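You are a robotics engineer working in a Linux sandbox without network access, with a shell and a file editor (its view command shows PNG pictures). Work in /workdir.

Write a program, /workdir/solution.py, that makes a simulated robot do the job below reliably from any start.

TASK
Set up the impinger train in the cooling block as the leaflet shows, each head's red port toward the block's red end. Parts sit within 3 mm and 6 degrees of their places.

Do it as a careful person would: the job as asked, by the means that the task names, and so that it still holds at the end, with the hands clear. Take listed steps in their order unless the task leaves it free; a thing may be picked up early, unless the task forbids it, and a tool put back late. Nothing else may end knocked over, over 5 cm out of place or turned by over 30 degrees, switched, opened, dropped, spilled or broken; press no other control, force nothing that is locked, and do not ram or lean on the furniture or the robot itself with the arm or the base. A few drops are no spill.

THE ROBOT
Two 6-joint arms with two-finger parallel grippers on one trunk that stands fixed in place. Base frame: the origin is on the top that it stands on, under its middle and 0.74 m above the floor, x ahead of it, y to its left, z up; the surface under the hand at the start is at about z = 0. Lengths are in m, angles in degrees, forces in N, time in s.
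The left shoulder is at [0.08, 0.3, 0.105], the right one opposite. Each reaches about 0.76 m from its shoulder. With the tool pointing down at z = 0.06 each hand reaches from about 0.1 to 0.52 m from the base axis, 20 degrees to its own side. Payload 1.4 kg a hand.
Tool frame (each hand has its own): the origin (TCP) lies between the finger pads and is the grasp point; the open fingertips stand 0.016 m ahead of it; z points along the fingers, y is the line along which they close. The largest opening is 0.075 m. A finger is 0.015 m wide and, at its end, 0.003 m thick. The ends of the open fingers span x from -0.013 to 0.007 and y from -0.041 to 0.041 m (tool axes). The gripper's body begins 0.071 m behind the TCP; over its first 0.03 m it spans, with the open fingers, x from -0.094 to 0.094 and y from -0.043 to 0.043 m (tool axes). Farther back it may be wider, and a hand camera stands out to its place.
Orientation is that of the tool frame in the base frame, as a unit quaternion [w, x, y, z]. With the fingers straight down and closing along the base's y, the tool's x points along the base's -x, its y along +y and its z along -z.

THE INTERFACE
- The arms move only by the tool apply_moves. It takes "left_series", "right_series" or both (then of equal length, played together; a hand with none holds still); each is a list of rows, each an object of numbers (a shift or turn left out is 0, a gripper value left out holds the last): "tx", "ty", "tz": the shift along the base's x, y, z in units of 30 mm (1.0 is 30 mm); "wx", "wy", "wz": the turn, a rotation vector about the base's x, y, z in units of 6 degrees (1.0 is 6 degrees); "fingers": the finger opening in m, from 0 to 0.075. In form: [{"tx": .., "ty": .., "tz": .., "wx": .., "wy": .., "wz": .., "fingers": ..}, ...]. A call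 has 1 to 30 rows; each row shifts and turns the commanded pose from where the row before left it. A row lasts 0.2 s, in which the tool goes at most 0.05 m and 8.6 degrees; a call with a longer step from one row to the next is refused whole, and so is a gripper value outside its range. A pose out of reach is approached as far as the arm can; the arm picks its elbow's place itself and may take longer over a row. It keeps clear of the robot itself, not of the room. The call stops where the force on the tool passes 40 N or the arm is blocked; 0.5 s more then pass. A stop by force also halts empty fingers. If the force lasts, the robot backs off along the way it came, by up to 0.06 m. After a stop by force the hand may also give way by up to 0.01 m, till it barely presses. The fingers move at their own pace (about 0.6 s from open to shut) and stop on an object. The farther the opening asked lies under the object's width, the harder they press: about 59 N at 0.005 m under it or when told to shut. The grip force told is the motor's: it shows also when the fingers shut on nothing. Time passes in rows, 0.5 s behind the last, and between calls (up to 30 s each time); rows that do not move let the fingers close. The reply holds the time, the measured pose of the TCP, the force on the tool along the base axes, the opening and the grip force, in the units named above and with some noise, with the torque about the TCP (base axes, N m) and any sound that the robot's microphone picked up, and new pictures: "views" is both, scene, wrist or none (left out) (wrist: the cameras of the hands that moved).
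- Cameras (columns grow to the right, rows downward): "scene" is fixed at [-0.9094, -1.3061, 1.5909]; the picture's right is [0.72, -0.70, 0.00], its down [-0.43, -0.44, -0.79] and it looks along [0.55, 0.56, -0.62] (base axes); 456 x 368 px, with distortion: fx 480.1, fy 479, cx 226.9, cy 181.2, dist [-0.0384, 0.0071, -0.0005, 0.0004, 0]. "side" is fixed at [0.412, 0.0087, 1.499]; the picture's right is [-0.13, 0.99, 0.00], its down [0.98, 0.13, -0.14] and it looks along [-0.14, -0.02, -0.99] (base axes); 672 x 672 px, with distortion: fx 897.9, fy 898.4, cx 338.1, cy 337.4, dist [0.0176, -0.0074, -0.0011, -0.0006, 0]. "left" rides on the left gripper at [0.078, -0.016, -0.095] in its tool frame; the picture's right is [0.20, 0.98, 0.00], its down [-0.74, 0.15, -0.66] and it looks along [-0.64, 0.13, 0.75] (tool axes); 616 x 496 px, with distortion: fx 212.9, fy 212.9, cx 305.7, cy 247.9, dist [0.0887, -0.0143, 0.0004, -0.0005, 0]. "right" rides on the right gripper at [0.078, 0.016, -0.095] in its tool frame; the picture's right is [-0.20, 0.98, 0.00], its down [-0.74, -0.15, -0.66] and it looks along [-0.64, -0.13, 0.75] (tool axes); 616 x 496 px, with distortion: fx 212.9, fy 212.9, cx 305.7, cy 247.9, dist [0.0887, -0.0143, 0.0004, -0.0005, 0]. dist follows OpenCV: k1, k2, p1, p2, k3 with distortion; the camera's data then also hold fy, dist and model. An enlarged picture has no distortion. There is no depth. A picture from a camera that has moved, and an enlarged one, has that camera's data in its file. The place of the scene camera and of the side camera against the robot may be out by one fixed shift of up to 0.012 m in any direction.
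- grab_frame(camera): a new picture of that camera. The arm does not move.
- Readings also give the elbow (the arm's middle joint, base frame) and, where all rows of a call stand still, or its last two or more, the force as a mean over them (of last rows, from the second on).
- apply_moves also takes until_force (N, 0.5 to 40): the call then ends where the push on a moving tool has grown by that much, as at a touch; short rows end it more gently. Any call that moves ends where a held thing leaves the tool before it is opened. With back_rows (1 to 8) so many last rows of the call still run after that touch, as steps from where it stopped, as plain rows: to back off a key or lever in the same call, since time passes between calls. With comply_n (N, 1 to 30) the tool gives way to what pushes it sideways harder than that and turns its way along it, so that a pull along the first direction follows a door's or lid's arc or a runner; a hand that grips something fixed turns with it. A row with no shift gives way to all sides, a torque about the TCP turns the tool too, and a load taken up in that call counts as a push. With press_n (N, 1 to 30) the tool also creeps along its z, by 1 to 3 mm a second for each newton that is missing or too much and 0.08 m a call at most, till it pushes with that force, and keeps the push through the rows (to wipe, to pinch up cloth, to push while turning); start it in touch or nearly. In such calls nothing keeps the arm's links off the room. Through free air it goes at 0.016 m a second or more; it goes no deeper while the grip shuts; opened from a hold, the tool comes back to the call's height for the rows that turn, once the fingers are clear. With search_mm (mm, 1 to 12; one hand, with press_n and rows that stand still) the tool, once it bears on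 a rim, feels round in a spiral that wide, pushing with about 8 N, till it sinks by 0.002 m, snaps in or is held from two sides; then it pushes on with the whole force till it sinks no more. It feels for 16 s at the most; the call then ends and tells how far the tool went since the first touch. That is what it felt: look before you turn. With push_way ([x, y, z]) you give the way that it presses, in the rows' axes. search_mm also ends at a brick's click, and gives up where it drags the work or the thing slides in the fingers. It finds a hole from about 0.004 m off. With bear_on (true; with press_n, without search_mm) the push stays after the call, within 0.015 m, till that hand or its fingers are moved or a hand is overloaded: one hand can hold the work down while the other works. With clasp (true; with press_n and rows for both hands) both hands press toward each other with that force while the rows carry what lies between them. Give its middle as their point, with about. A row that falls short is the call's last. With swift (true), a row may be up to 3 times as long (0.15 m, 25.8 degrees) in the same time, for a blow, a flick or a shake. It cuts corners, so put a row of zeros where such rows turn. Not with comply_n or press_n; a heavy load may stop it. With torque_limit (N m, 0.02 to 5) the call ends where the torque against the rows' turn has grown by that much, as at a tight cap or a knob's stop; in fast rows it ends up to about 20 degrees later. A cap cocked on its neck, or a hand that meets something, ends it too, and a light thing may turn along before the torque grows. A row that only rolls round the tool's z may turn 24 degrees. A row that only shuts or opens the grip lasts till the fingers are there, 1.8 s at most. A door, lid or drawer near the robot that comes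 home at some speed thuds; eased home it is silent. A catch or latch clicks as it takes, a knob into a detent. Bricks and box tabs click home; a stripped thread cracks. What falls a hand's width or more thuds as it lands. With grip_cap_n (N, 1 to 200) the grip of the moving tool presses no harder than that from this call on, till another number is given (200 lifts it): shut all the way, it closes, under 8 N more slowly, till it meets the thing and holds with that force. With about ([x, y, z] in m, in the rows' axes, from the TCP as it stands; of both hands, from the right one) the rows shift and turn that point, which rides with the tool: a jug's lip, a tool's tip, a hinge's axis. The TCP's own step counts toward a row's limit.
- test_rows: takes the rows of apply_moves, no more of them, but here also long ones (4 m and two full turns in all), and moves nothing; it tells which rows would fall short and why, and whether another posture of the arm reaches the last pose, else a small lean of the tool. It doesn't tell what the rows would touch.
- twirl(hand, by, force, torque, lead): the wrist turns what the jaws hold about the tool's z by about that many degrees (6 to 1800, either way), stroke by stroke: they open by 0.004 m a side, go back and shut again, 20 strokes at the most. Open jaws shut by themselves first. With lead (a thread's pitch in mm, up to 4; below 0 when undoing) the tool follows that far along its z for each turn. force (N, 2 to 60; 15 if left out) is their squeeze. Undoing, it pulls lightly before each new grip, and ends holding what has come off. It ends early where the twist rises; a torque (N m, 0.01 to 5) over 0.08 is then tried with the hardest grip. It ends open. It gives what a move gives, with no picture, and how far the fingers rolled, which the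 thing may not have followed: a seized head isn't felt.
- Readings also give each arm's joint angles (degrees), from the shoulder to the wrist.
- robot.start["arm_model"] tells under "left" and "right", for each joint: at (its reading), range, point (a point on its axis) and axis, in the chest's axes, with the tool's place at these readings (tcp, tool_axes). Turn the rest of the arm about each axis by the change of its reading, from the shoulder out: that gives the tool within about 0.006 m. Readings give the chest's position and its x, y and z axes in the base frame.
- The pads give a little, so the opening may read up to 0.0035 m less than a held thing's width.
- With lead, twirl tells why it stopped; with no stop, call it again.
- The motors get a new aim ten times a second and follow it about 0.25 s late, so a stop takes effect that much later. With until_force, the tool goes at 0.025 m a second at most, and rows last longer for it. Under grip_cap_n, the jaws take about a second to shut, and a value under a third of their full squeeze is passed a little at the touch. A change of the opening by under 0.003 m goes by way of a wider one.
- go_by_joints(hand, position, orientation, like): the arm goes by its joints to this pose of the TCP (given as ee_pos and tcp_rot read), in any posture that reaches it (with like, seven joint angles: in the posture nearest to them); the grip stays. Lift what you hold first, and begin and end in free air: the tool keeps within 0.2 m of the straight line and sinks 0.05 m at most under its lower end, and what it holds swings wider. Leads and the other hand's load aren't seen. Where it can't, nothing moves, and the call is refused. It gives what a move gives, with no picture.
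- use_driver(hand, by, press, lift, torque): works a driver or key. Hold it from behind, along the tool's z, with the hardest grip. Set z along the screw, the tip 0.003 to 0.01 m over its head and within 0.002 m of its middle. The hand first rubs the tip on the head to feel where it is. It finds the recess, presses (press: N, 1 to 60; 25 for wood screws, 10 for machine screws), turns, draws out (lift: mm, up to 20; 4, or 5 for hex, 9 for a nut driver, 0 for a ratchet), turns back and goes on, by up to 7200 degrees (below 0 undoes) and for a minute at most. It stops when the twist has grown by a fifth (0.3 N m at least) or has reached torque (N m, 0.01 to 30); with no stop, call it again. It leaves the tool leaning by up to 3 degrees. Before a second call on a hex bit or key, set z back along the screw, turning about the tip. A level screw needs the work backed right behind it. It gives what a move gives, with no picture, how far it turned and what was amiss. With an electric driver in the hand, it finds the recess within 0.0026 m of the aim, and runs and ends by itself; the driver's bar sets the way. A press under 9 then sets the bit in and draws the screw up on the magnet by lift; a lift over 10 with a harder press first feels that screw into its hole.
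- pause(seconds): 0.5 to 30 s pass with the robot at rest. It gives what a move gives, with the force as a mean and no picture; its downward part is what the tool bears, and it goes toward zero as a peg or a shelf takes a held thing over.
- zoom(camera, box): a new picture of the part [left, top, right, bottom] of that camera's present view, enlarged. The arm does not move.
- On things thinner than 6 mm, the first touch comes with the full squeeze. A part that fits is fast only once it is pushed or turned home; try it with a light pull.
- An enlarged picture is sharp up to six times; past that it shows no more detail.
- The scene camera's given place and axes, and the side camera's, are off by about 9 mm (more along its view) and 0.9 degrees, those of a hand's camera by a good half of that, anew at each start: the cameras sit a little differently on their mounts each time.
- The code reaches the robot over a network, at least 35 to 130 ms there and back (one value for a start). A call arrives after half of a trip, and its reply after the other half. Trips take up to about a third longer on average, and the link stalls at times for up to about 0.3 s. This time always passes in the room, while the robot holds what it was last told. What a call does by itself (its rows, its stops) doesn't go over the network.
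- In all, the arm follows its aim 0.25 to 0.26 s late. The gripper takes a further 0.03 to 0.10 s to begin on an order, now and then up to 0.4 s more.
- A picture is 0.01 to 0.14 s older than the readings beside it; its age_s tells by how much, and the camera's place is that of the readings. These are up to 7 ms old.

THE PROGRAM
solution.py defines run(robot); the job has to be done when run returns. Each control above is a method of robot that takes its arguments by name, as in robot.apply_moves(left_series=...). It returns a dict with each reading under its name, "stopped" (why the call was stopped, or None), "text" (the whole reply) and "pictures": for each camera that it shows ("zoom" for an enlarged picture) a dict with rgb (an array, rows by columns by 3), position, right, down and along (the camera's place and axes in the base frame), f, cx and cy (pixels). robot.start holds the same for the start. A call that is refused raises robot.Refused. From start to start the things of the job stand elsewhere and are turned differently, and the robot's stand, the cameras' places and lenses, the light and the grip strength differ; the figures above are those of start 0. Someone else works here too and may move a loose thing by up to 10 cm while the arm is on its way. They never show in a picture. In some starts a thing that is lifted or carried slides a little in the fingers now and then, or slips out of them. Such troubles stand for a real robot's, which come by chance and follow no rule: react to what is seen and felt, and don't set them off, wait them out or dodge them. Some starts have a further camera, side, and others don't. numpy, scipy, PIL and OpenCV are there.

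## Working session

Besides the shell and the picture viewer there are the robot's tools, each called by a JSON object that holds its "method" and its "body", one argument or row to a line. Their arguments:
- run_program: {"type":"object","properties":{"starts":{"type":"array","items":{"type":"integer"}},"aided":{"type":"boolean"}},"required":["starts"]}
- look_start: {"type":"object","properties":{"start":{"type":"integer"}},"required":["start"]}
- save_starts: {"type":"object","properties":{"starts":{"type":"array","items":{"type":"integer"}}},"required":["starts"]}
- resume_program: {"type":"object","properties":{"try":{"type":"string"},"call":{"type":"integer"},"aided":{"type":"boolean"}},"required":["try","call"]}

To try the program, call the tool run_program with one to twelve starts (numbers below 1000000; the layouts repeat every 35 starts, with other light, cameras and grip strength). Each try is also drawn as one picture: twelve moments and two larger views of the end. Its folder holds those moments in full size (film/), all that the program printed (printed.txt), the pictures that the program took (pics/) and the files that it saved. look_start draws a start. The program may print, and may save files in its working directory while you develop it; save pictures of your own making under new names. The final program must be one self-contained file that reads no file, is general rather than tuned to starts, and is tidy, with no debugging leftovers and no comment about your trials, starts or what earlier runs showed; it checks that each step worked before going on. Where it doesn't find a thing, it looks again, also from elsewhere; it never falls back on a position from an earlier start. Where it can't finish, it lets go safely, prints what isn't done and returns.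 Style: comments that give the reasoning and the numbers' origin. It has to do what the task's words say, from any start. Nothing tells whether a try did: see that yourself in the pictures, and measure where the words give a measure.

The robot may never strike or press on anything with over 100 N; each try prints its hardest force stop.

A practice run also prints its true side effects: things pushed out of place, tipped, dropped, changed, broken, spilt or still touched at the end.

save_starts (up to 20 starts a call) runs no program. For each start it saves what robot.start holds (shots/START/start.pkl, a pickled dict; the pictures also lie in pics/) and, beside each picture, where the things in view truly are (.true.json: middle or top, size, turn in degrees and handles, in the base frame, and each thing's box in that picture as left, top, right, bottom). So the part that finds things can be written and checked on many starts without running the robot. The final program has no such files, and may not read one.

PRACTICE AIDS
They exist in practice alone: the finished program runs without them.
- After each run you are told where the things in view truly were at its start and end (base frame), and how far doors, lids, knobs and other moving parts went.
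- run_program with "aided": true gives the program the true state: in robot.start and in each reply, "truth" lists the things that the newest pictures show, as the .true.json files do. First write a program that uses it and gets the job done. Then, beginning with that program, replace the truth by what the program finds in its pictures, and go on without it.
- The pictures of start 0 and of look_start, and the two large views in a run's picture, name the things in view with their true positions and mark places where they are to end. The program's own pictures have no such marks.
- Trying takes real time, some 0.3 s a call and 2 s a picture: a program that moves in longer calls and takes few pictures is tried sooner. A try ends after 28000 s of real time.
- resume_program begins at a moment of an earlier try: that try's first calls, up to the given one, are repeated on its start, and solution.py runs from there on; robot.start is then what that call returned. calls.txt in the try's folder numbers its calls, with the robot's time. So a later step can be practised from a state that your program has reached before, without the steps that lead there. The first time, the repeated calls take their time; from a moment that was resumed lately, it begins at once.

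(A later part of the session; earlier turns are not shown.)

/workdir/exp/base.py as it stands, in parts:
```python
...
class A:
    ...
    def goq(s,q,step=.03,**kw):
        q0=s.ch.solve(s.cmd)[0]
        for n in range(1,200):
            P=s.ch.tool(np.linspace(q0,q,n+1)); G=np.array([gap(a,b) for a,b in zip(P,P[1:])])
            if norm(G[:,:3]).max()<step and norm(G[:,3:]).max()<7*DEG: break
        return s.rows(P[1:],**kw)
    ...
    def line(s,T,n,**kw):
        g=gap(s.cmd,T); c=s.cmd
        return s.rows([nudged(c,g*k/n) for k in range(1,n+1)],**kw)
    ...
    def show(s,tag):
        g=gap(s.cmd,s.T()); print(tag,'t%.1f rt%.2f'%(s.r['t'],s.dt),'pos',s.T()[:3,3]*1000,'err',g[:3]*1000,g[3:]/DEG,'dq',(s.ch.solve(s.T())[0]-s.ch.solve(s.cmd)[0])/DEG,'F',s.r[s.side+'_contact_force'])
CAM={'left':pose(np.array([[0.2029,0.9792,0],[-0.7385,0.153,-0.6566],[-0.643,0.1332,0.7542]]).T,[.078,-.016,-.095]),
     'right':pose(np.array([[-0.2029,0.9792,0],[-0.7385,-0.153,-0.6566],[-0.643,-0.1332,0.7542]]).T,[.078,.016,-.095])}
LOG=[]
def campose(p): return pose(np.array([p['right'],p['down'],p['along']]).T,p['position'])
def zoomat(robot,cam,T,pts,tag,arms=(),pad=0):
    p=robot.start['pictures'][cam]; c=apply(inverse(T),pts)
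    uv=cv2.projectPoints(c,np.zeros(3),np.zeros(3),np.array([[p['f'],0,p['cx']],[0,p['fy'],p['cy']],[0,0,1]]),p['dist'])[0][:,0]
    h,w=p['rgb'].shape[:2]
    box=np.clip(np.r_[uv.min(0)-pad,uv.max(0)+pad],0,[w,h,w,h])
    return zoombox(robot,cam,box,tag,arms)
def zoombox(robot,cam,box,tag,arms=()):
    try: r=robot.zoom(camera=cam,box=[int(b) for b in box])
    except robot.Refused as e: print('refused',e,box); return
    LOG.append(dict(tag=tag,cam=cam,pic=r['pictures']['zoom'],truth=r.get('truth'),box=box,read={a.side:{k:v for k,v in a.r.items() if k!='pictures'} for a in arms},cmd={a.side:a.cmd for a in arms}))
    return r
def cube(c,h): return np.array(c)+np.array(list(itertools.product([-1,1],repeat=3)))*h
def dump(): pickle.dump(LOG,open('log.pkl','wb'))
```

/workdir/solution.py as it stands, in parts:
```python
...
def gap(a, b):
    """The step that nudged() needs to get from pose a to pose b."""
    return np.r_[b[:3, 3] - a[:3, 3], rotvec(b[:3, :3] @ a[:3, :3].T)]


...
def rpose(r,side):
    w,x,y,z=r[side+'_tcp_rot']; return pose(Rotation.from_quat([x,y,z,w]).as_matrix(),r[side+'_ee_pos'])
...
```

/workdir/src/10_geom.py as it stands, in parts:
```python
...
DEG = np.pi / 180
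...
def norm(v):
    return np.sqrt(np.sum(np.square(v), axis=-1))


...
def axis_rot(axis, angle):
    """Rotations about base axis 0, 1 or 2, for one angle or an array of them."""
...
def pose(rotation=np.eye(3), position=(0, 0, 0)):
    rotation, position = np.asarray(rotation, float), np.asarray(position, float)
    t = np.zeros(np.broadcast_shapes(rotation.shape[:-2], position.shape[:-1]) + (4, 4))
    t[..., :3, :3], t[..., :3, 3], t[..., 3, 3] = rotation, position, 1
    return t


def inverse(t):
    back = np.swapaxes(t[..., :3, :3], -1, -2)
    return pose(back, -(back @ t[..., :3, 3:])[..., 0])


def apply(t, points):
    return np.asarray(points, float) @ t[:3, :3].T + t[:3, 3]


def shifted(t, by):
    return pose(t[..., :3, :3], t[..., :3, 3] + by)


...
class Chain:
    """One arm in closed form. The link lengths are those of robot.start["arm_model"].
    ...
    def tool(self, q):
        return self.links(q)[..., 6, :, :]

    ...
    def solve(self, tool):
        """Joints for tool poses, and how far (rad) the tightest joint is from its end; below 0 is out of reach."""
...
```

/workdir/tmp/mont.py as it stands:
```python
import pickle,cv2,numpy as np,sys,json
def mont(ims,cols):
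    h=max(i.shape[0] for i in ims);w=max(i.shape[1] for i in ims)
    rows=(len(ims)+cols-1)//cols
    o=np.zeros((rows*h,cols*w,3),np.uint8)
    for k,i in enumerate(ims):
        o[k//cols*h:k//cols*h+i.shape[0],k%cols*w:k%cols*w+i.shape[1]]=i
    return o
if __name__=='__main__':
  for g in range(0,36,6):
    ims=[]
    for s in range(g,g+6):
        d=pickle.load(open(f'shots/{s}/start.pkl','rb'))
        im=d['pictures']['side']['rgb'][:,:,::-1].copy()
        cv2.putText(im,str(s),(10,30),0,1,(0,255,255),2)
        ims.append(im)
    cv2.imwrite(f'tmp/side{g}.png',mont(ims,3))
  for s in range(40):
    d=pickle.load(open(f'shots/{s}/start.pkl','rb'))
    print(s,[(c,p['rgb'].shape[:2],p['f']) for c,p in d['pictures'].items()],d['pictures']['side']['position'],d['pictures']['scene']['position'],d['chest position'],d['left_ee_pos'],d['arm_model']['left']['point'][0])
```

```bash
cd /workdir; ps aux | grep -c python; ls runs/005_start6/pics | wc -l
cat >> exp/base.py <<'E'
def watchdog(seconds,last=lambda:None):
    import threading,os,sys,traceback
    main=threading.current_thread().ident
    def bite():
        print('WATCHDOG'); traceback.print_stack(sys._current_frames()[main],file=sys.stdout)
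        try: last()
        finally: sys.stdout.flush(); os._exit(1)
    t=threading.Timer(seconds,bite); t.daemon=True; t.start()
E
cat > exp/e2.py <<'E'
def calib_poses(ch,side,yb,q0,count):
    rng=np.random.default_rng(1); N=60000
    blk=cube([.38,yb,.04],[.025,.15,0])
    T=pose(axis_rot(2,rng.uniform(-2.5,2.5,N))@axis_rot(1,rng.uniform(-1,1,N))@axis_rot(0,rng.uniform(-.8,.8,N))@Chain.DOWN,np.c_[rng.uniform(.15,.48,N),yb+rng.uniform(-.3,.3,N),rng.uniform(.16,.27,N)])
    q,room=ch.solve(T); ok=room>6*DEG
    C=inverse(T@CAM[side]); c=np.einsum('nij,kj->nki',C[:,:3,:3],blk)+C[:,None,:3,3]; uv=c[...,:2]/c[...,2:]
    ok&=(c[...,2].min(1)>.05)&(np.abs(uv[...,0]).max(1)<1.2)&(uv[...,1].min(1)>-1.0)&(uv[...,1].max(1)<.3)&(uv[...,1].mean(1)<-.2)
    out=[]; body=np.r_[cube([-.005,0,-.1],[.1,.045,.03]),cube([0,0,0],[.01,.045,.016])]
    for qq in q[ok][:3000]:
        P=ch.tool(np.linspace(q0,qq,12)); pts=(np.einsum('nij,kj->nki',P[:,:3,:3],body)+P[:,None,:3,3])[3:].reshape(-1,3)
        if pts[:,2].min()<.135 or (pts[:,0]-.35*pts[:,2]).max()>.46 or (norm(pts[:,:2])<.12).any(): continue
        out.append(qq); q0=qq
        if len(out)==count: break
    return out
park=lambda ch: np.array([np.sign(ch.foot[1])*35,-10,85,80,0,0])*DEG
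def run(robot):
    watchdog(500,dump)
    t0=time.time()
    tr=robot.start['truth']
    b0=[t for t in tr if t['name']=='impinger bottle'][0]['centre']
    yb={506:-.01,418:-.09,420:.09,318:-.17}[int(round(b0[0]*1000))]
    arms=[A(robot,'left'),A(robot,'right')]
    for a in arms:
        a.line(shifted(a.cmd,[-.04,0,.05]),3); a.goq(park(a.ch))
    blk=cube([.38,yb,.02],[.03,.17,.025])
    S=campose(robot.start['pictures']['side'])
    zoomat(robot,'side',S,blk,'fixblock',pad=12)
    for a in arms:
        for f in [.04,0,.075]:
            a.line(a.cmd,3,fingers=f); zoombox(robot,a.side,[190,130,430,324],'fingers',[a])
        for n,q in enumerate(calib_poses(a.ch,a.side,yb,park(a.ch),20)):
            a.goq(q); a.show('pose')
            zoomat(robot,a.side,a.T()@CAM[a.side],blk,'block',[a],pad=20)
            if n%3==0: zoomat(robot,'side',S,apply(a.T(),cube([0,0,-.07],.07)),'hand',[a])
            if n%6==1: zoombox(robot,a.side,[190,130,430,324],'fingers',[a])
        a.goq(park(a.ch))
    dump(); print('end',time.time()-t0)
E
cat src/10_geom.py exp/base.py exp/e2.py > solution.py; timeout 100 python3 -c "
from solution import *
d=pickle.load(open('shots/0/start.pkl','rb'))
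for side in ('left','right'):
  ch=Chain(side,d)
  old=np.array([np.sign(ch.foot[1])*35,-20,85,80,0,0])*DEG
  print('old park, min x of hand:',apply(ch.tool(old),cube([-.005,0,-.1],[.1,.05,.04]))[:,0].min(), 'new park',ch.tool(park(ch))[:3,3])
  for yb in (-.01,-.09,.09): 
    o=calib_poses(ch,side,yb,park(ch),20); print(side,yb,len(o),np.min(o,0)/DEG,np.max(o,0)/DEG)
"
```

```text
2
46
old park, min x of hand: 0.08871308110736295 new park [0.27 0.45 0.25]
left -0.01 20 [ -61.13  -41.54   77.98   37.54  -53.97 -110.92] [  9.32  10.33 122.42  81.72  24.16  99.35]
left -0.09 20 [-61.94 -34.86  57.3   38.03 -47.3  -89.38] [ -5.79  28.71 122.65  81.94  26.07 107.75]
left 0.09 20 [ -72.88  -43.33   61.06   45.49  -50.37 -109.71] [ 44.34  24.16 125.11  81.85  35.11  96.57]
old park, min x of hand: 0.08871308110736295 new park [ 0.27 -0.45  0.25]
right -0.01 20 [-35.06 -39.01  70.72  30.76 -34.12 -89.44] [ 69.54  19.42 132.14  80.93  58.94 105.05]
right -0.09 20 [ -35.37  -50.63   68.09   43.55  -63.   -111.35] [ 94.71  22.36 137.7   81.88  52.67 110.12]
right 0.09 20 [  -5.38  -50.98   72.97   40.45  -41.26 -107.62] [ 80.14  17.77 129.42  77.72  58.44  93.3 ]
```

{"method": "run_program", "body": {
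  "starts": [6,27,35],
  "aided": true
}}

```text
start 6: the program ran to its end; ended at 168 s after 121 calls; force stops 0; side effects: none; picture: runs/006_start6/film.png
truly, at the start (base frame, m): impinger bottle middle [0.418, 0.096, 0.053], turned -130.0 degrees; impinger bottle middle [0.246, 0.112, 0.053], turned -125.0 degrees; impinger bottle middle [0.192, 0.208, 0.053], turned -76.0 degrees; impinger bottle middle [0.362, 0.288, 0.053], turned -108.0 degrees; impinger head middle [0.511, -0.417, 0.018], turned 150.0 degrees; impinger head middle [0.155, -0.201, 0.018], turned 75.0 degrees; impinger head middle [0.285, -0.471, 0.018], turned -132.0 degrees; impinger head middle [0.316, -0.129, 0.018], turned -176.0 degrees; bridge tube middle [0.463, -0.155, 0.024], turned -163.0 degrees; bridge tube middle [0.464, -0.084, 0.024], turned 100.0 degrees; bridge tube middle [0.328, -0.047, 0.024], turned 73.0 degrees; inlet nozzle middle [0.101, -0.128, 0.021], turned -58.0 degrees; outlet nipple middle [0.327, 0.207, 0.021], turned 58.0 degrees; head stand middle [0.335, -0.38, 0.048], turned 0.0 degrees; display board middle [0.367, 0.475, 0.007], turned -90.0 degrees; battery cell middle [0.283, 0.485, 0.016], turned 90.0 degrees
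truly, at the end (base frame, m): impinger bottle middle [0.418, 0.096, 0.053], turned -130.0 degrees; impinger bottle middle [0.246, 0.112, 0.053], turned -125.0 degrees; impinger bottle middle [0.192, 0.208, 0.053], turned -76.0 degrees; impinger bottle middle [0.362, 0.288, 0.053], turned -108.0 degrees; impinger head middle [0.511, -0.417, 0.018], turned 150.0 degrees; impinger head middle [0.155, -0.201, 0.018], turned 75.0 degrees; impinger head middle [0.285, -0.471, 0.018], turned -132.0 degrees; impinger head middle [0.316, -0.129, 0.018], turned -176.0 degrees; bridge tube middle [0.463, -0.155, 0.024], turned -163.0 degrees; bridge tube middle [0.464, -0.084, 0.024], turned 100.0 degrees; bridge tube middle [0.328, -0.047, 0.024], turned 73.0 degrees; inlet nozzle middle [0.101, -0.128, 0.021], turned -58.0 degrees; outlet nipple middle [0.327, 0.207, 0.021], turned 58.0 degrees; head stand middle [0.335, -0.38, 0.048], turned 0.0 degrees; battery cell middle [0.283, 0.485, 0.016], turned 90.0 degrees; battery cell middle [0.247, 0.485, 0.016], turned -90.0 degrees
2 -1.99 -2.2 ] F [1.7, 0.4, 2.7]
pose t112.1 rt2.78 pos [ 205.3 -147.3  170.9] err [  8.91   0.17 -14.62] [0.29 0.21 0.03] dq [-4.79 -1.27  4.19 -5.2   3.84  3.59] F [1.6, 1.0, 3.2]
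pose t114.1 rt1.08 pos [ 343.6 -211.2  175.9] err [ 11.2   -0.93 -17.09] [ 0.08 -0.64  0.11] dq [-1.21  0.78  3.66 -5.2   0.52  1.24] F [-3.7, -1.4, -3.0]
pose t116.0 rt0.97 pos [ 415.8 -331.5  171.8] err [  9.66   0.02 -15.05] [ 0.1  -0.04 -0.05] dq [ 0.26  1.48  2.01 -3.65 -0.03 -0.35] F [-4.2, 1.8, -3.3]
pose t118.7 rt1.46 pos [ 234.8 -155.5  171.1] err [ 10.17  -1.16 -13.55] [-0.03 -0.34 -0.02] dq [-2.1   1.12  2.98 -3.74  1.52  1.57] F [0.8, -1.5, 3.5]
pose t121.8 rt1.54 pos [ 435.7 -368.6  246.8] err [  8.05  -0.65 -15.29] [ 0.13 -0.14 -0.14] dq [ 0.27  0.15  3.72 -4.2  -0.06 -0.51] F [-1.9, 2.9, -4.3]
pose t127.2 rt2.79 pos [ 223.6 -150.2  189.3] err [  8.29   1.8  -15.8 ] [ 0.53  0.52 -0.28] dq [-3.93 -1.94  4.01 -9.81  0.24  8.08] F [2.5, -2.5, -0.5]
pose t130.1 rt1.31 pos [ 261.2 -188.9  204.5] err [  9.62  -1.43 -17.66] [-0.75  0.4   0.47] dq [-4.04 -0.71  4.45 -5.25  2.03  4.67] F [-0.5, 0.2, -1.8]
pose t133.9 rt2.46 pos [ 299.4 -241.3  203.1] err [  9.4   -0.26 -17.08] [-0.23 -0.5   0.51] dq [-0.46  0.16  4.14 -4.6   0.07  1.04] F [-2.5, 0.1, -2.2]
pose t137.4 rt2.11 pos [392.4  17.1 163. ] err [  8.22  -1.89 -16.34] [-0.28  0.21  0.23] dq [-1.08  0.42  3.13 -3.71  0.41  1.35] F [-2.2, -4.6, -3.2]
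pose t141.3 rt2.15 pos [ 327.2 -341.9  180.8] err [ 10.62  -0.05 -16.83] [0.1  0.14 0.03] dq [ 0.83  1.43  3.24 -4.76 -0.47 -0.7 ] F [0.4, 1.1, 2.4]
pose t143.4 rt1.36 pos [ 336.8 -157.8  184. ] err [  9.73  -2.99 -15.72] [-0.03 -0.52  0.03] dq [-0.95  0.76  2.75 -3.47 -0.01  1.13] F [-2.7, -0.6, -2.7]
pose t148.6 rt3.07 pos [ 300.3 -180.2  177.2] err [ 11.02  -0.19 -16.5 ] [-0.65 -0.25  0.83] dq [ 0.62  3.23  0.87 -4.24 -0.61  0.27] F [0.3, -0.2, -0.3]
pose t153.5 rt3.97 pos [ 209.5 -187.4  232. ] err [ 10.25   0.09 -17.43] [ 0.56  0.27 -0.34] dq [-1.29  0.14  4.61 -4.2   0.95  0.7 ] F [-0.6, 1.2, -2.1]
pose t155.6 rt1.22 pos [269.4 -90.7 170.3] err [  9.3   -1.81 -16.97] [0.08 0.11 0.01] dq [-2.04 -0.15  4.12 -5.07  0.92  2.14] F [-1.8, -3.0, -3.0]
pose t158.4 rt1.65 pos [ 275.2 -143.8  219.8] err [ 10.84   0.86 -17.56] [-0.22 -0.37  0.04] dq [-0.46  0.72  3.63 -4.47 -0.15  0.6 ] F [2.9, -0.1, 2.8]
pose t163.5 rt3.46 pos [ 294.  -265.1  222.7] err [  9.89  -0.12 -16.41] [ 0.17  0.45 -0.22] dq [-0.68  0.72  3.64 -3.85  0.42  0.32] F [0.5, 0.5, 1.6]
end 171.5897340774536

start 27: the program ran to its end; ended at 165 s after 123 calls; force stops 0; side effects: none; picture: runs/006_start27/film.png
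truly, at the start (base frame, m): impinger bottle middle [0.42, 0.357, 0.053], turned -173.0 degrees; impinger bottle middle [0.165, 0.114, 0.053], turned 175.0 degrees; impinger bottle middle [0.289, 0.377, 0.053], turned 29.0 degrees; impinger bottle middle [0.315, 0.062, 0.053], turned -132.0 degrees; impinger head middle [0.474, -0.1, 0.018], turned -62.0 degrees; impinger head middle [0.466, 0.049, 0.013], turned 144.0 degrees; impinger head middle [0.159, -0.079, 0.018], turned -100.0 degrees; impinger head middle [0.324, -0.104, 0.018], turned -47.0 degrees; bridge tube middle [0.3, -0.053, 0.024], turned -162.0 degrees; bridge tube middle [0.314, 0.256, 0.006], turned -152.0 degrees; bridge tube middle [0.482, 0.084, 0.006], turned 134.0 degrees; inlet nozzle middle [0.455, 0.125, 0.021], turned -39.0 degrees; outlet nipple middle [0.463, 0.314, 0.021], turned -177.0 degrees; head stand middle [0.335, -0.18, 0.048], turned 0.0 degrees; fittings block middle [0.25, 0.09, 0.01], turned -90.0 degrees; leaflet middle [0.624, 0.13, 0.133], turned -90.0 degrees
truly, at the end (base frame, m): impinger bottle middle [0.42, 0.357, 0.053], turned -173.0 degrees; impinger bottle middle [0.165, 0.114, 0.053], turned 175.0 degrees; impinger bottle middle [0.289, 0.377, 0.053], turned 29.0 degrees; impinger bottle middle [0.315, 0.062, 0.053], turned -132.0 degrees; impinger head middle [0.474, -0.1, 0.018], turned -62.0 degrees; impinger head middle [0.466, 0.049, 0.013], turned 144.0 degrees; impinger head middle [0.159, -0.079, 0.018], turned -100.0 degrees; impinger head middle [0.324, -0.104, 0.018], turned -47.0 degrees; bridge tube middle [0.3, -0.053, 0.024], turned -162.0 degrees; bridge tube middle [0.314, 0.256, 0.006], turned -152.0 degrees; bridge tube middle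 [0.482, 0.084, 0.006], turned 134.0 degrees; inlet nozzle middle [0.455, 0.125, 0.021], turned -39.0 degrees; outlet nipple middle [0.463, 0.314, 0.021], turned -177.0 degrees; battery cell middle [0.283, 0.685, 0.016], turned 90.0 degrees; cell block middle [0.265, 0.685, 0.011], turned -90.0 degrees; display board middle [0.367, 0.675, 0.007], turned -90.0 degrees
4.46 -4.31  0.88  1.8 ] F [-1.4, 4.5, -3.5]
pose t101.6 rt2.43 pos [ 205.9 -103.4  204.7] err [ 13.33  -1.1  -17.91] [-0.16 -0.44  0.09] dq [-1.62  2.27  2.6  -3.86  0.07  2.21] F [-0.8, -1.2, -3.3]
pose t109.3 rt1.07 pos [319.8  48.4 223. ] err [ 14.3   -3.43 -19.57] [ 0.14  0.4  -0.18] dq [-2.34 -0.9   5.64 -6.09  1.25  2.25] F [0.2, 1.4, 0.5]
pose t112.1 rt1.53 pos [ 309.1 -102.6  182. ] err [ 13.89  -0.48 -18.5 ] [-0.12 -0.1   0.33] dq [-1.83  2.35  2.49 -3.71  1.18  2.16] F [2.2, 1.5, 2.8]
pose t114.0 rt1.16 pos [ 394.5 -132.6  172.3] err [ 10.96  -4.25 -18.26] [0.29 0.12 0.48] dq [-2.16  1.02  3.25 -4.45  1.91  1.86] F [-0.6, -0.9, 0.8]
pose t116.0 rt1.08 pos [276.3 -75.5 216.7] err [ 15.89  -2.29 -21.16] [-0.26  0.01 -0.26] dq [-2.42  1.25  3.8  -3.92  0.97  2.17] F [-2.7, -1.8, -4.2]
pose t118.2 rt1.10 pos [ 419.7 -167.1  240.5] err [ 12.47   0.92 -18.61] [0.22 0.21 0.01] dq [-0.71  1.28  3.21 -4.15  0.61  0.52] F [-4.7, -0.2, -6.2]
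pose t126.3 rt1.39 pos [ 356.5 -110.4  245.8] err [ 13.71  -1.44 -18.32] [-0.55 -0.32  0.16] dq [-0.45  2.99  0.72 -2.96 -0.51  1.21] F [-4.0, 2.2, -1.7]
pose t133.0 rt3.39 pos [310.4 -74.5 163.9] err [ 13.45  -2.43 -19.34] [ 0.18  0.75 -0.25] dq [-2.8   2.05  2.69 -3.9   2.17  1.54] F [1.4, -1.0, 1.6]
pose t135.4 rt1.42 pos [345.5 -32.4 174.8] err [ 13.1   -2.13 -18.19] [ 0.23 -0.33  0.43] dq [-1.86 -0.04  4.48 -5.59  0.89  2.25] F [-3.4, -4.3, -4.6]
pose t140.0 rt2.54 pos [228.4 -69.9 209.8] err [ 14.57  -0.72 -17.82] [-0.41 -0.4   0.24] dq [-1.78  2.57  1.98 -3.28  0.04  2.53] F [2.8, 1.4, 1.9]
pose t145.1 rt3.22 pos [ 416.8 -151.8  169.9] err [ 10.66  -0.28 -16.95] [ 0.38  0.39 -0.02] dq [-1.06  1.8   1.87 -3.38  0.97  0.64] F [-4.8, -1.0, -3.6]
pose t146.3 rt0.64 pos [ 440.5 -187.9  241.1] err [ 12.85   0.05 -20.99] [ 0.34  0.49 -0.04] dq [-1.01  1.34  3.5  -4.43  0.98  0.45] F [-3.7, -0.7, -3.6]
pose t148.5 rt1.16 pos [303.9 -61.5 202.4] err [ 13.9   -0.46 -17.78] [ 0.47 -0.86  0.16] dq [-1.81 -0.32  4.88 -5.71  0.51  1.94] F [2.3, 1.0, 1.3]
pose t153.6 rt2.83 pos [ 466.6 -181.8  240.6] err [ 11.77  -1.16 -15.58] [-0.88 -0.69  0.05] dq [ 0.13  2.14  0.62 -3.24 -0.78  0.36] F [-0.3, -0.3, 1.0]
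pose t158.8 rt3.50 pos [ 330.6 -163.6  179.6] err [ 14.02  -1.75 -18.03] [0.3  0.21 0.11] dq [-2.85  1.44  3.33 -5.28  2.27  2.02] F [0.9, -0.8, -1.3]
pose t161.2 rt1.89 pos [ 179.6 -151.   201.3] err [ 13.81  -1.31 -19.61] [-0.58 -0.08  0.78] dq [-7.16 -2.96  6.47 -8.75  3.7   9.11] F [4.0, -1.1, -3.3]
end 168.5121989250183

start 35: the program ran to its end; ended at 137 s after 121 calls; force stops 0; side effects: none; picture: runs/006_start35/film.png
truly, at the start (base frame, m): impinger bottle middle [0.506, 0.276, 0.053], turned -14.0 degrees; impinger bottle middle [0.16, 0.198, 0.053], turned -142.0 degrees; impinger bottle middle [0.269, 0.201, 0.053], turned 123.0 degrees; impinger bottle middle [0.116, 0.079, 0.053], turned 127.0 degrees; impinger head middle [0.169, -0.102, 0.018], turned -139.0 degrees; impinger head middle [0.589, -0.339, 0.018], turned 66.0 degrees; impinger head middle [0.347, -0.185, 0.031], turned 50.0 degrees; impinger head middle [0.487, -0.013, 0.018], turned 7.0 degrees; bridge tube middle [0.428, 0.129, 0.024], turned -139.0 degrees; bridge tube middle [0.337, 0.161, 0.024], turned 145.0 degrees; bridge tube middle [0.31, -0.03, 0.024], turned 99.0 degrees; inlet nozzle middle [0.12, -0.19, 0.021], turned 171.0 degrees; outlet nipple middle [0.479, 0.106, 0.021], turned -79.0 degrees; head stand middle [0.411, -0.326, 0.048], turned 13.0 degrees; display board middle [0.367, 0.575, 0.007], turned -90.0 degrees; battery cell middle [0.283, 0.585, 0.016], turned 90.0 degrees
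truly, at the end (base frame, m): impinger bottle middle [0.506, 0.276, 0.053], turned -14.0 degrees; impinger bottle middle [0.16, 0.198, 0.053], turned -142.0 degrees; impinger bottle middle [0.269, 0.201, 0.053], turned 123.0 degrees; impinger bottle middle [0.116, 0.079, 0.053], turned 127.0 degrees; impinger head middle [0.169, -0.102, 0.018], turned -139.0 degrees; impinger head middle [0.589, -0.339, 0.018], turned 66.0 degrees; impinger head middle [0.347, -0.185, 0.031], turned 50.0 degrees; impinger head middle [0.487, -0.013, 0.018], turned 7.0 degrees; bridge tube middle [0.428, 0.129, 0.024], turned -139.0 degrees; bridge tube middle [0.337, 0.161, 0.024], turned 145.0 degrees; bridge tube middle [0.31, -0.03, 0.024], turned 99.0 degrees; inlet nozzle middle [0.12, -0.19, 0.021], turned 171.0 degrees; outlet nipple middle [0.479, 0.106, 0.021], turned -79.0 degrees; head stand middle [0.411, -0.326, 0.048], turned 13.0 degrees; battery cell middle [0.283, 0.585, 0.016], turned 90.0 degrees; battery cell middle [0.247, 0.585, 0.016], turned -90.0 degrees
3  1.28  1.06 -2.79 -1.36 -0.7 ] F [3.1, -1.9, 2.4]
pose t98.2 rt3.38 pos [ 302.2 -202.2  187.6] err [  6.99  -0.08 -12.9 ] [ 0.59  0.38 -0.42] dq [-0.45  0.97  2.53 -3.3   0.58 -0.22] F [0.5, 1.5, 0.0]
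pose t100.2 rt1.48 pos [ 388.9 -230.3  180.6] err [ 5.36 -1.95 -9.96] [0.09 0.11 0.25] dq [-0.89  0.84  1.6  -2.23  0.8   0.83] F [-3.7, -1.6, -3.0]
pose t102.0 rt1.10 pos [ 268.  -175.2  225.6] err [  7.59  -1.99 -12.26] [ 0.12  0.18 -0.37] dq [-1.15  0.5   2.65 -2.5   0.41  0.85] F [-1.8, 1.3, -2.1]
pose t104.4 rt1.17 pos [ 205.4 -192.2  233.9] err [  5.87  -0.   -10.81] [-0.07 -0.17  0.6 ] dq [-2.86 -1.57  3.67 -4.01  1.84  3.51] F [1.3, 0.3, 2.9]
pose t106.7 rt1.13 pos [ 302.6 -171.5  174.2] err [ 5.65  0.57 -9.04] [ 0.18 -0.34 -0.11] dq [-0.38  0.53  2.   -2.8   0.21  0.22] F [0.2, 2.5, 2.2]
pose t109.1 rt1.34 pos [ 339.6 -131.1  181.2] err [  7.2   -0.83 -11.79] [ 0.65 -0.29  0.29] dq [-1.29 -0.07  2.97 -3.84  1.04  1.26] F [-1.4, -2.5, -2.0]
pose t110.7 rt0.84 pos [ 411.9 -248.3  177. ] err [ 5.76  3.22 -9.85] [ 0.   -0.25 -0.21] dq [ 0.55  0.69  1.72 -2.84 -0.38 -0.68] F [-2.9, 1.2, -2.6]
pose t113.3 rt1.53 pos [231.2 -72.4 175.1] err [ 6.57  1.94 -9.55] [ 0.12 -0.02  0.  ] dq [-1.28  1.01  1.9  -2.97  1.09  0.68] F [3.5, 1.1, 2.8]
pose t116.2 rt1.69 pos [ 433.3 -286.9  251.7] err [  5.65   1.05 -10.39] [ 0.32 -0.15  0.16] dq [ 0.    0.15  2.51 -2.84  0.35 -0.06] F [-5.3, 1.2, -5.2]
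pose t118.9 rt1.30 pos [ 271.9 -113.1  186.8] err [ 6.53  1.06 -9.33] [-0.22 -0.01  0.08] dq [-1.16  0.58  1.86 -2.82  0.61  1.21] F [1.2, -0.8, -1.2]
pose t120.5 rt0.81 pos [ 294.6 -160.2  209.5] err [  4.6    0.84 -10.68] [ 0.38 -0.51  0.03] dq [-0.45 -0.5   3.15 -3.28  0.24  0.42] F [-3.9, -0.1, -4.4]
pose t122.0 rt0.78 pos [ 322.9 -258.7  185.2] err [  6.32   3.15 -12.43] [ 0.07 -0.14  0.03] dq [ 0.57  0.65  2.73 -3.55 -0.35 -0.42] F [2.1, 2.8, 3.4]
pose t125.4 rt1.96 pos [ 361.3 -184.6  244.5] err [  4.92  -2.13 -11.41] [ 0.15  0.07 -0.26] dq [-0.96 -0.26  3.02 -2.68  0.44  0.58] F [-1.0, -1.9, -3.2]
pose t128.6 rt2.52 pos [334.  -77.4 190.4] err [ 6.93 -2.59 -9.32] [ 0.12 -0.58  0.02] dq [-0.86  0.12  2.02 -2.28  0.06  0.99] F [3.3, 1.3, 2.4]
pose t130.4 rt1.04 pos [ 207.3 -104.3  239.4] err [  8.05   3.19 -10.03] [-0.06 -0.24  0.11] dq [-0.7   0.64  2.2  -2.75  0.33  0.8 ] F [2.2, -1.0, 2.7]
pose t133.1 rt1.40 pos [269.3 -63.9 227. ] err [  4.94   0.76 -10.36] [-0.15 -0.47  0.4 ] dq [-0.35  0.1   2.37 -2.62 -0.08  0.86] F [-2.4, -0.9, -3.1]
end 150.65124773979187
```

```bash
cd /workdir; tail -qn1 runs/006*/printed.txt; python3 - <<'E'
import sys,glob; sys.path.insert(0,'tmp')
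from mont import *
L=pickle.load(open('runs/006_start6/log.pkl','rb'))
cv2.imwrite('tmp/a.png',mont([cv2.resize(l['pic']['rgb'][:,:,::-1],None,fx=.5,fy=.5,interpolation=cv2.INTER_AREA) for l in L[:30]],6))
E
```

```text
end 168.5121989250183
end 150.65124773979187
end 171.5897340774536
```

View /workdir/tmp/a.png

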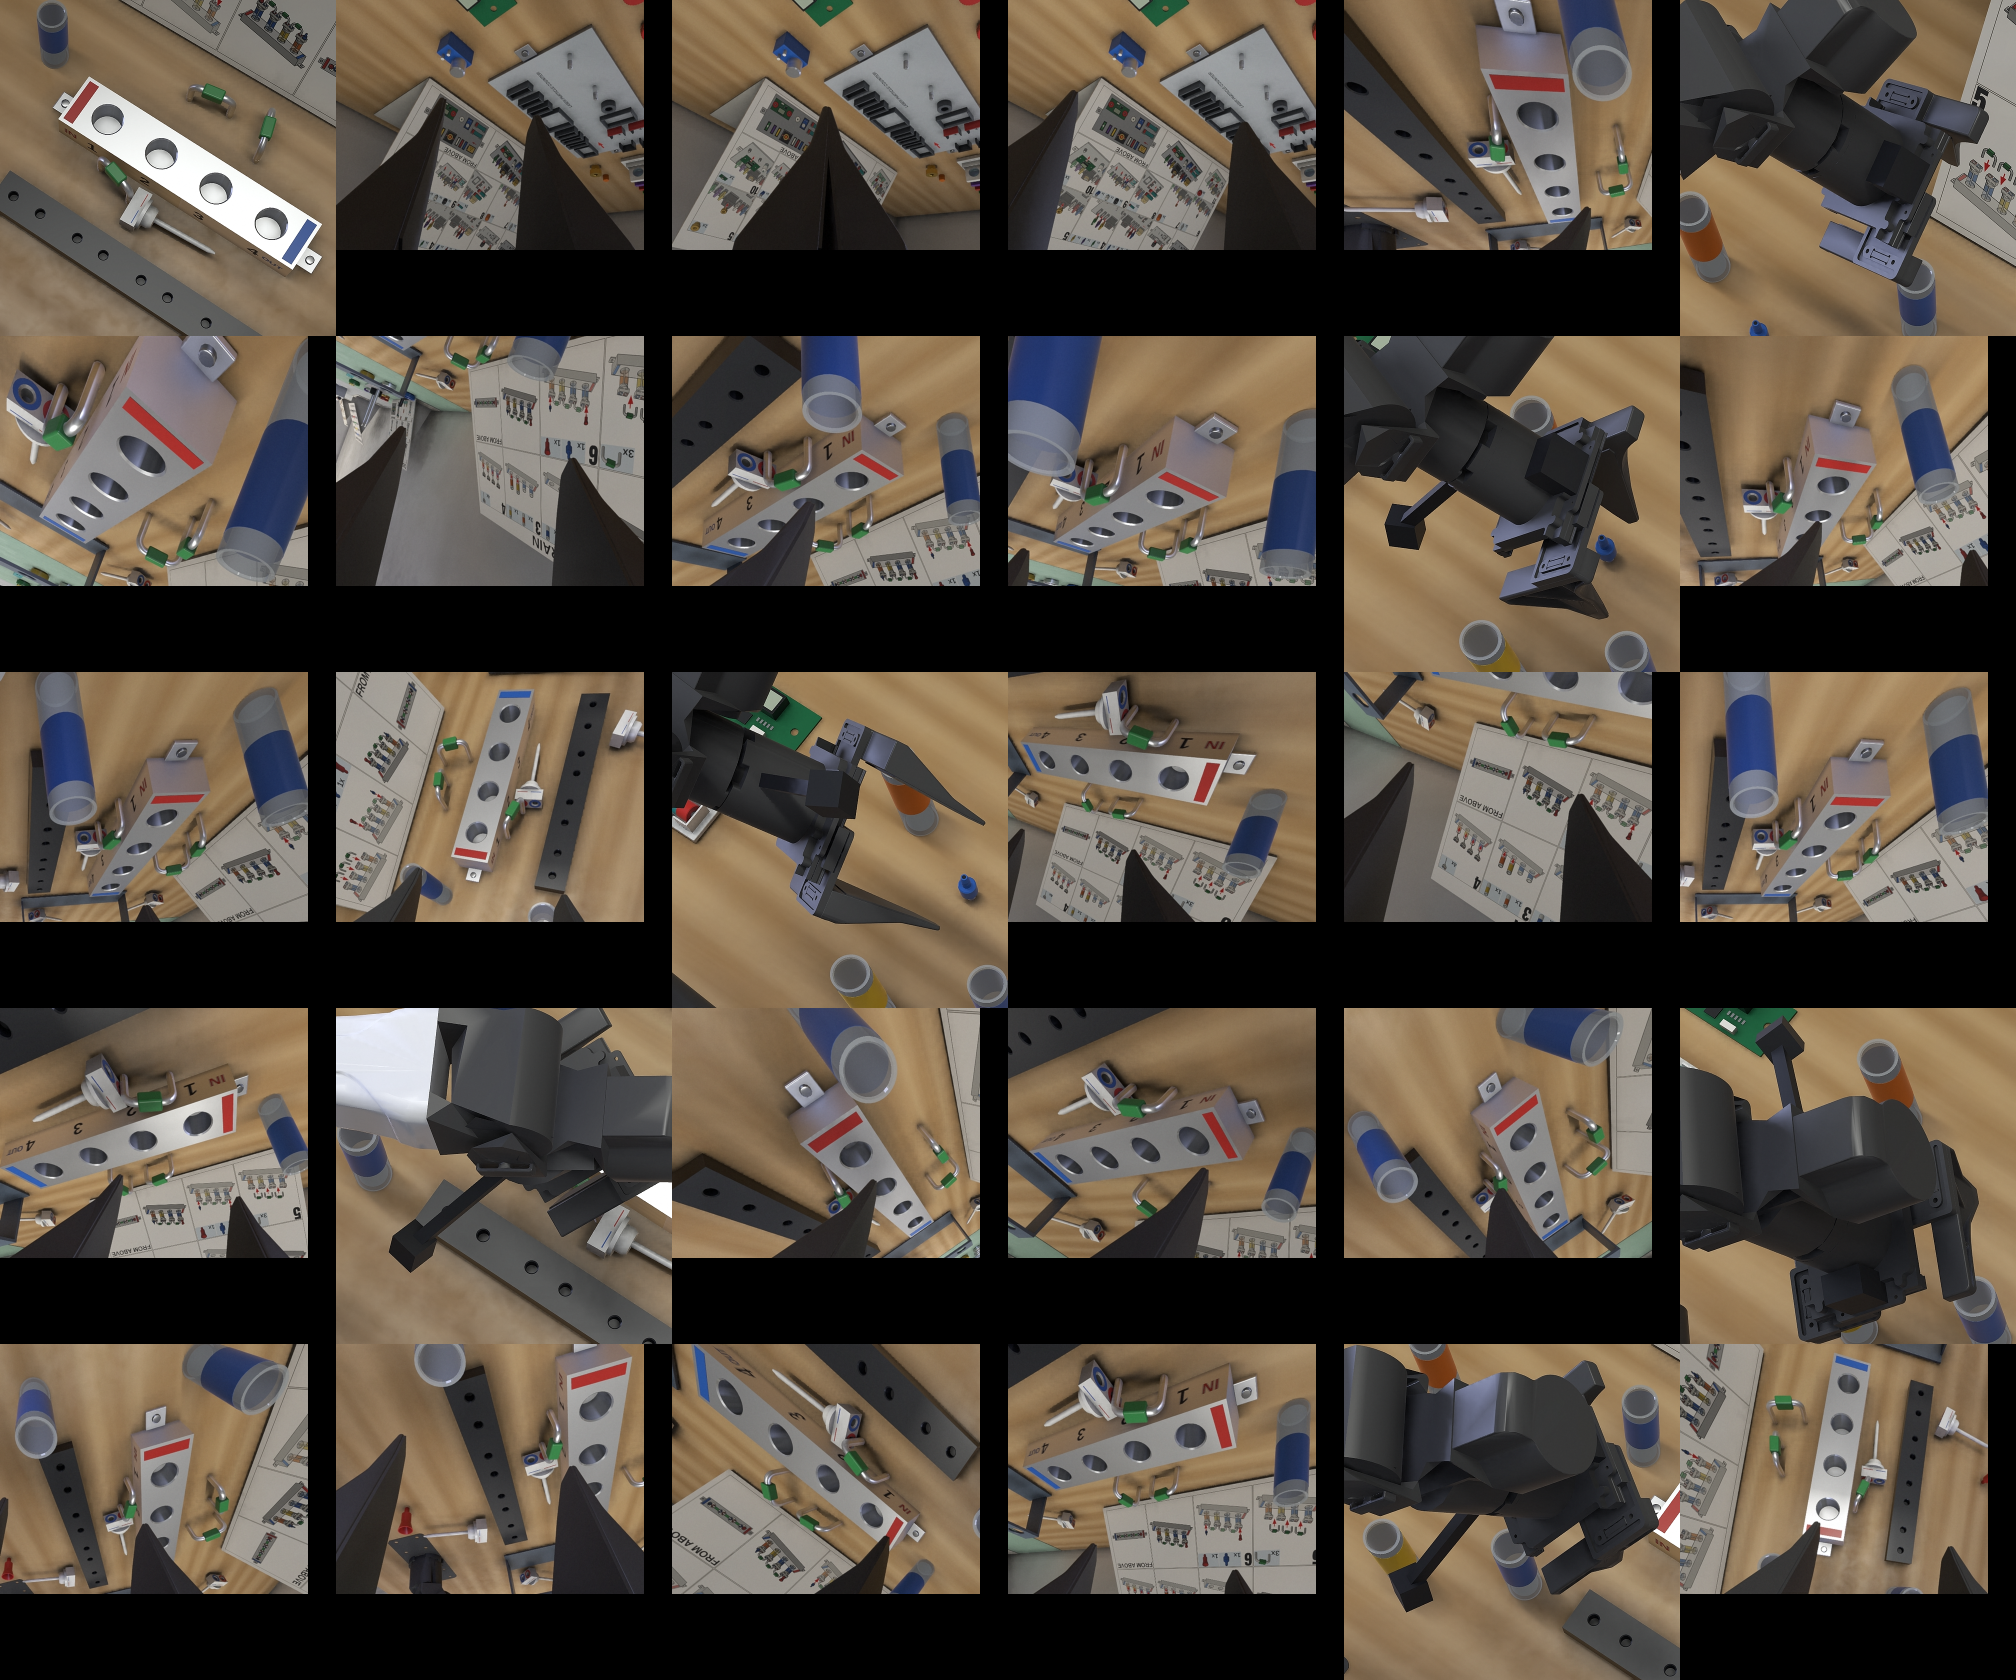

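```bash
cd /workdir; python3 - <<'E'
from solution import *
L=pickle.load(open('runs/006_start6/log.pkl','rb'))
for i,l in enumerate(L[:42]):
    if l['tag']=='hand': continue
    for s,r in l['read'].items():
        print(i,l['tag'],s,r['t'],gap(l['cmd'][s],rpose(r,s))[:3]*1000,r['right_ee_pos'],r[s+'_width'])
E
grep -h -i stop runs/006*/printed.txt
```

```text
1 fingers left 7.8 [ 1.31  0.32 -0.47] [0.2818, -0.447, 0.2328] 0.04
2 fingers left 9.2 [ 1.31  0.32 -0.57] [0.2818, -0.447, 0.2328] 0.0
3 fingers left 10.8 [ 1.41  0.12 -0.57] [0.2817, -0.447, 0.2328] 0.0749
4 block left 15.2 [ 1.09  2.42 -1.32] [0.2817, -0.447, 0.2328] 0.0749
6 block left 17.1 [ 1.57 -0.21  0.19] [0.2818, -0.4469, 0.2328] 0.0749
7 fingers left 17.1 [ 1.57 -0.21  0.19] [0.2818, -0.4469, 0.2328] 0.0749
8 block left 19.2 [ 3.4  -1.    0.28] [0.2817, -0.447, 0.2328] 0.0749
9 block left 21.1 [-0.71  0.    1.92] [0.2817, -0.447, 0.2328] 0.0749
11 block left 22.6 [-3.12  1.93 -0.87] [0.2816, -0.4471, 0.2328] 0.0749
12 block left 24.4 [2.19 1.83 0.46] [0.2817, -0.4469, 0.2328] 0.0749
13 block left 30.6 [-1.34 -0.8   0.35] [0.2816, -0.447, 0.2328] 0.0749
15 block left 34.7 [-0.8   2.64 -0.42] [0.2816, -0.447, 0.2328] 0.0749
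16 fingers left 34.7 [-0.8   2.64 -0.42] [0.2816, -0.447, 0.2328] 0.0749
17 block left 37.6 [ 1.42 -1.75  0.27] [0.2816, -0.447, 0.2328] 0.0749
18 block left 40.9 [-2.33  0.65 -0.62] [0.2816, -0.447, 0.2328] 0.0749
20 block left 44.6 [-0.47 -0.04 -1.97] [0.2816, -0.447, 0.2328] 0.0749
21 block left 48.2 [ 0.6   0.43 -0.67] [0.2816, -0.4469, 0.2328] 0.0749
22 block left 52.1 [0.08 0.06 0.03] [0.2816, -0.447, 0.2328] 0.0749
24 block left 53.6 [-0.61  1.84 -0.98] [0.2816, -0.447, 0.2328] 0.0749
25 fingers left 53.6 [-0.61  1.84 -0.98] [0.2816, -0.447, 0.2328] 0.0749
26 block left 58.5 [-0.27  0.1  -0.48] [0.2816, -0.447, 0.2328] 0.0749
27 block left 61.3 [ 0.29  2.43 -1.56] [0.2816, -0.4469, 0.2328] 0.0749
29 block left 66.6 [-0.01 -0.61 -1.38] [0.2816, -0.447, 0.2328] 0.0749
30 block left 69.8 [0.12 1.59 0.14] [0.2815, -0.447, 0.2328] 0.0749
31 block left 75.1 [ 1.28 -0.45 -1.21] [0.2816, -0.447, 0.2329] 0.0749
33 block left 77.0 [ 2.93 -0.38 -0.1 ] [0.2816, -0.4469, 0.2329] 0.0749
34 fingers left 77.0 [ 2.93 -0.38 -0.1 ] [0.2816, -0.4469, 0.2329] 0.0749
35 fingers right 83.0 [ 11.11   0.48 -17.07] [0.2816, -0.4469, 0.2329] 0.04
36 fingers right 84.5 [ 11.11   0.48 -17.07] [0.2816, -0.4469, 0.2329] 0.0
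37 fingers right 86.1 [ 11.11   0.48 -17.07] [0.2816, -0.4469, 0.2329] 0.0749
38 block right 90.3 [  9.67  -1.25 -15.12] [0.3119, -0.0411, 0.1639] 0.0749
40 block right 94.0 [ 11.37  -0.42 -15.26] [0.3526, -0.3089, 0.2178] 0.0749
41 fingers right 94.0 [ 11.37  -0.42 -15.26] [0.3526, -0.3089, 0.2178] 0.0749
```

```bash
cd /workdir
cat > exp/e3.py <<'E'
def run(robot):
    watchdog(400,dump)
    tr={tuple(t['centre']):t for t in robot.start['truth'][:13]}
    b0=[t for t in tr.values() if t['name']=='impinger bottle'][0]['centre']
    yb={420:.09}.get(int(round(b0[0]*1000)),-.0 if b0[1]>.3 else -.17)
    arms=[A(robot,'left'),A(robot,'right')]
    for a in arms:
        a.line(pose(axis_rot(1,-.15)@a.cmd[:3,:3],a.cmd[:3,3]+[-.04,0,.05]),3); a.goq(park(a.ch))
    cnt={}
    for a in arms:
        for n,q in enumerate(calib_poses(a.ch,a.side,yb,park(a.ch),12)):
            a.goq(q); C=a.T()@CAM[a.side]; k=0
            for key,t in sorted(tr.items(),key=lambda kt:cnt.get(kt[1]['name'],0)):
                c=apply(inverse(C),t['centre']); uv=c[:2]/c[2]
                if c[2]>.06 and norm(c)<.3 and abs(uv[0])<1.1 and -.9<uv[1]<-.15 and k<3:
                    k+=1; cnt[t['name']]=cnt.get(t['name'],0)+1
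                    zoomat(robot,a.side,C,cube(t['centre'],max(t['size'])*.3),t['name'],[a],pad=22); LOG[-1]['thing']=t
            if n%4==0: zoombox(robot,a.side,[0,0,616,496],'full',[a])
        a.goq(park(a.ch))
    dump(); print(cnt)
E
sed '/^def run/,$d' exp/e2.py > exp/calib.py; cat src/10_geom.py exp/base.py exp/calib.py exp/e3.py > solution.py
```

```text
(no output)
```

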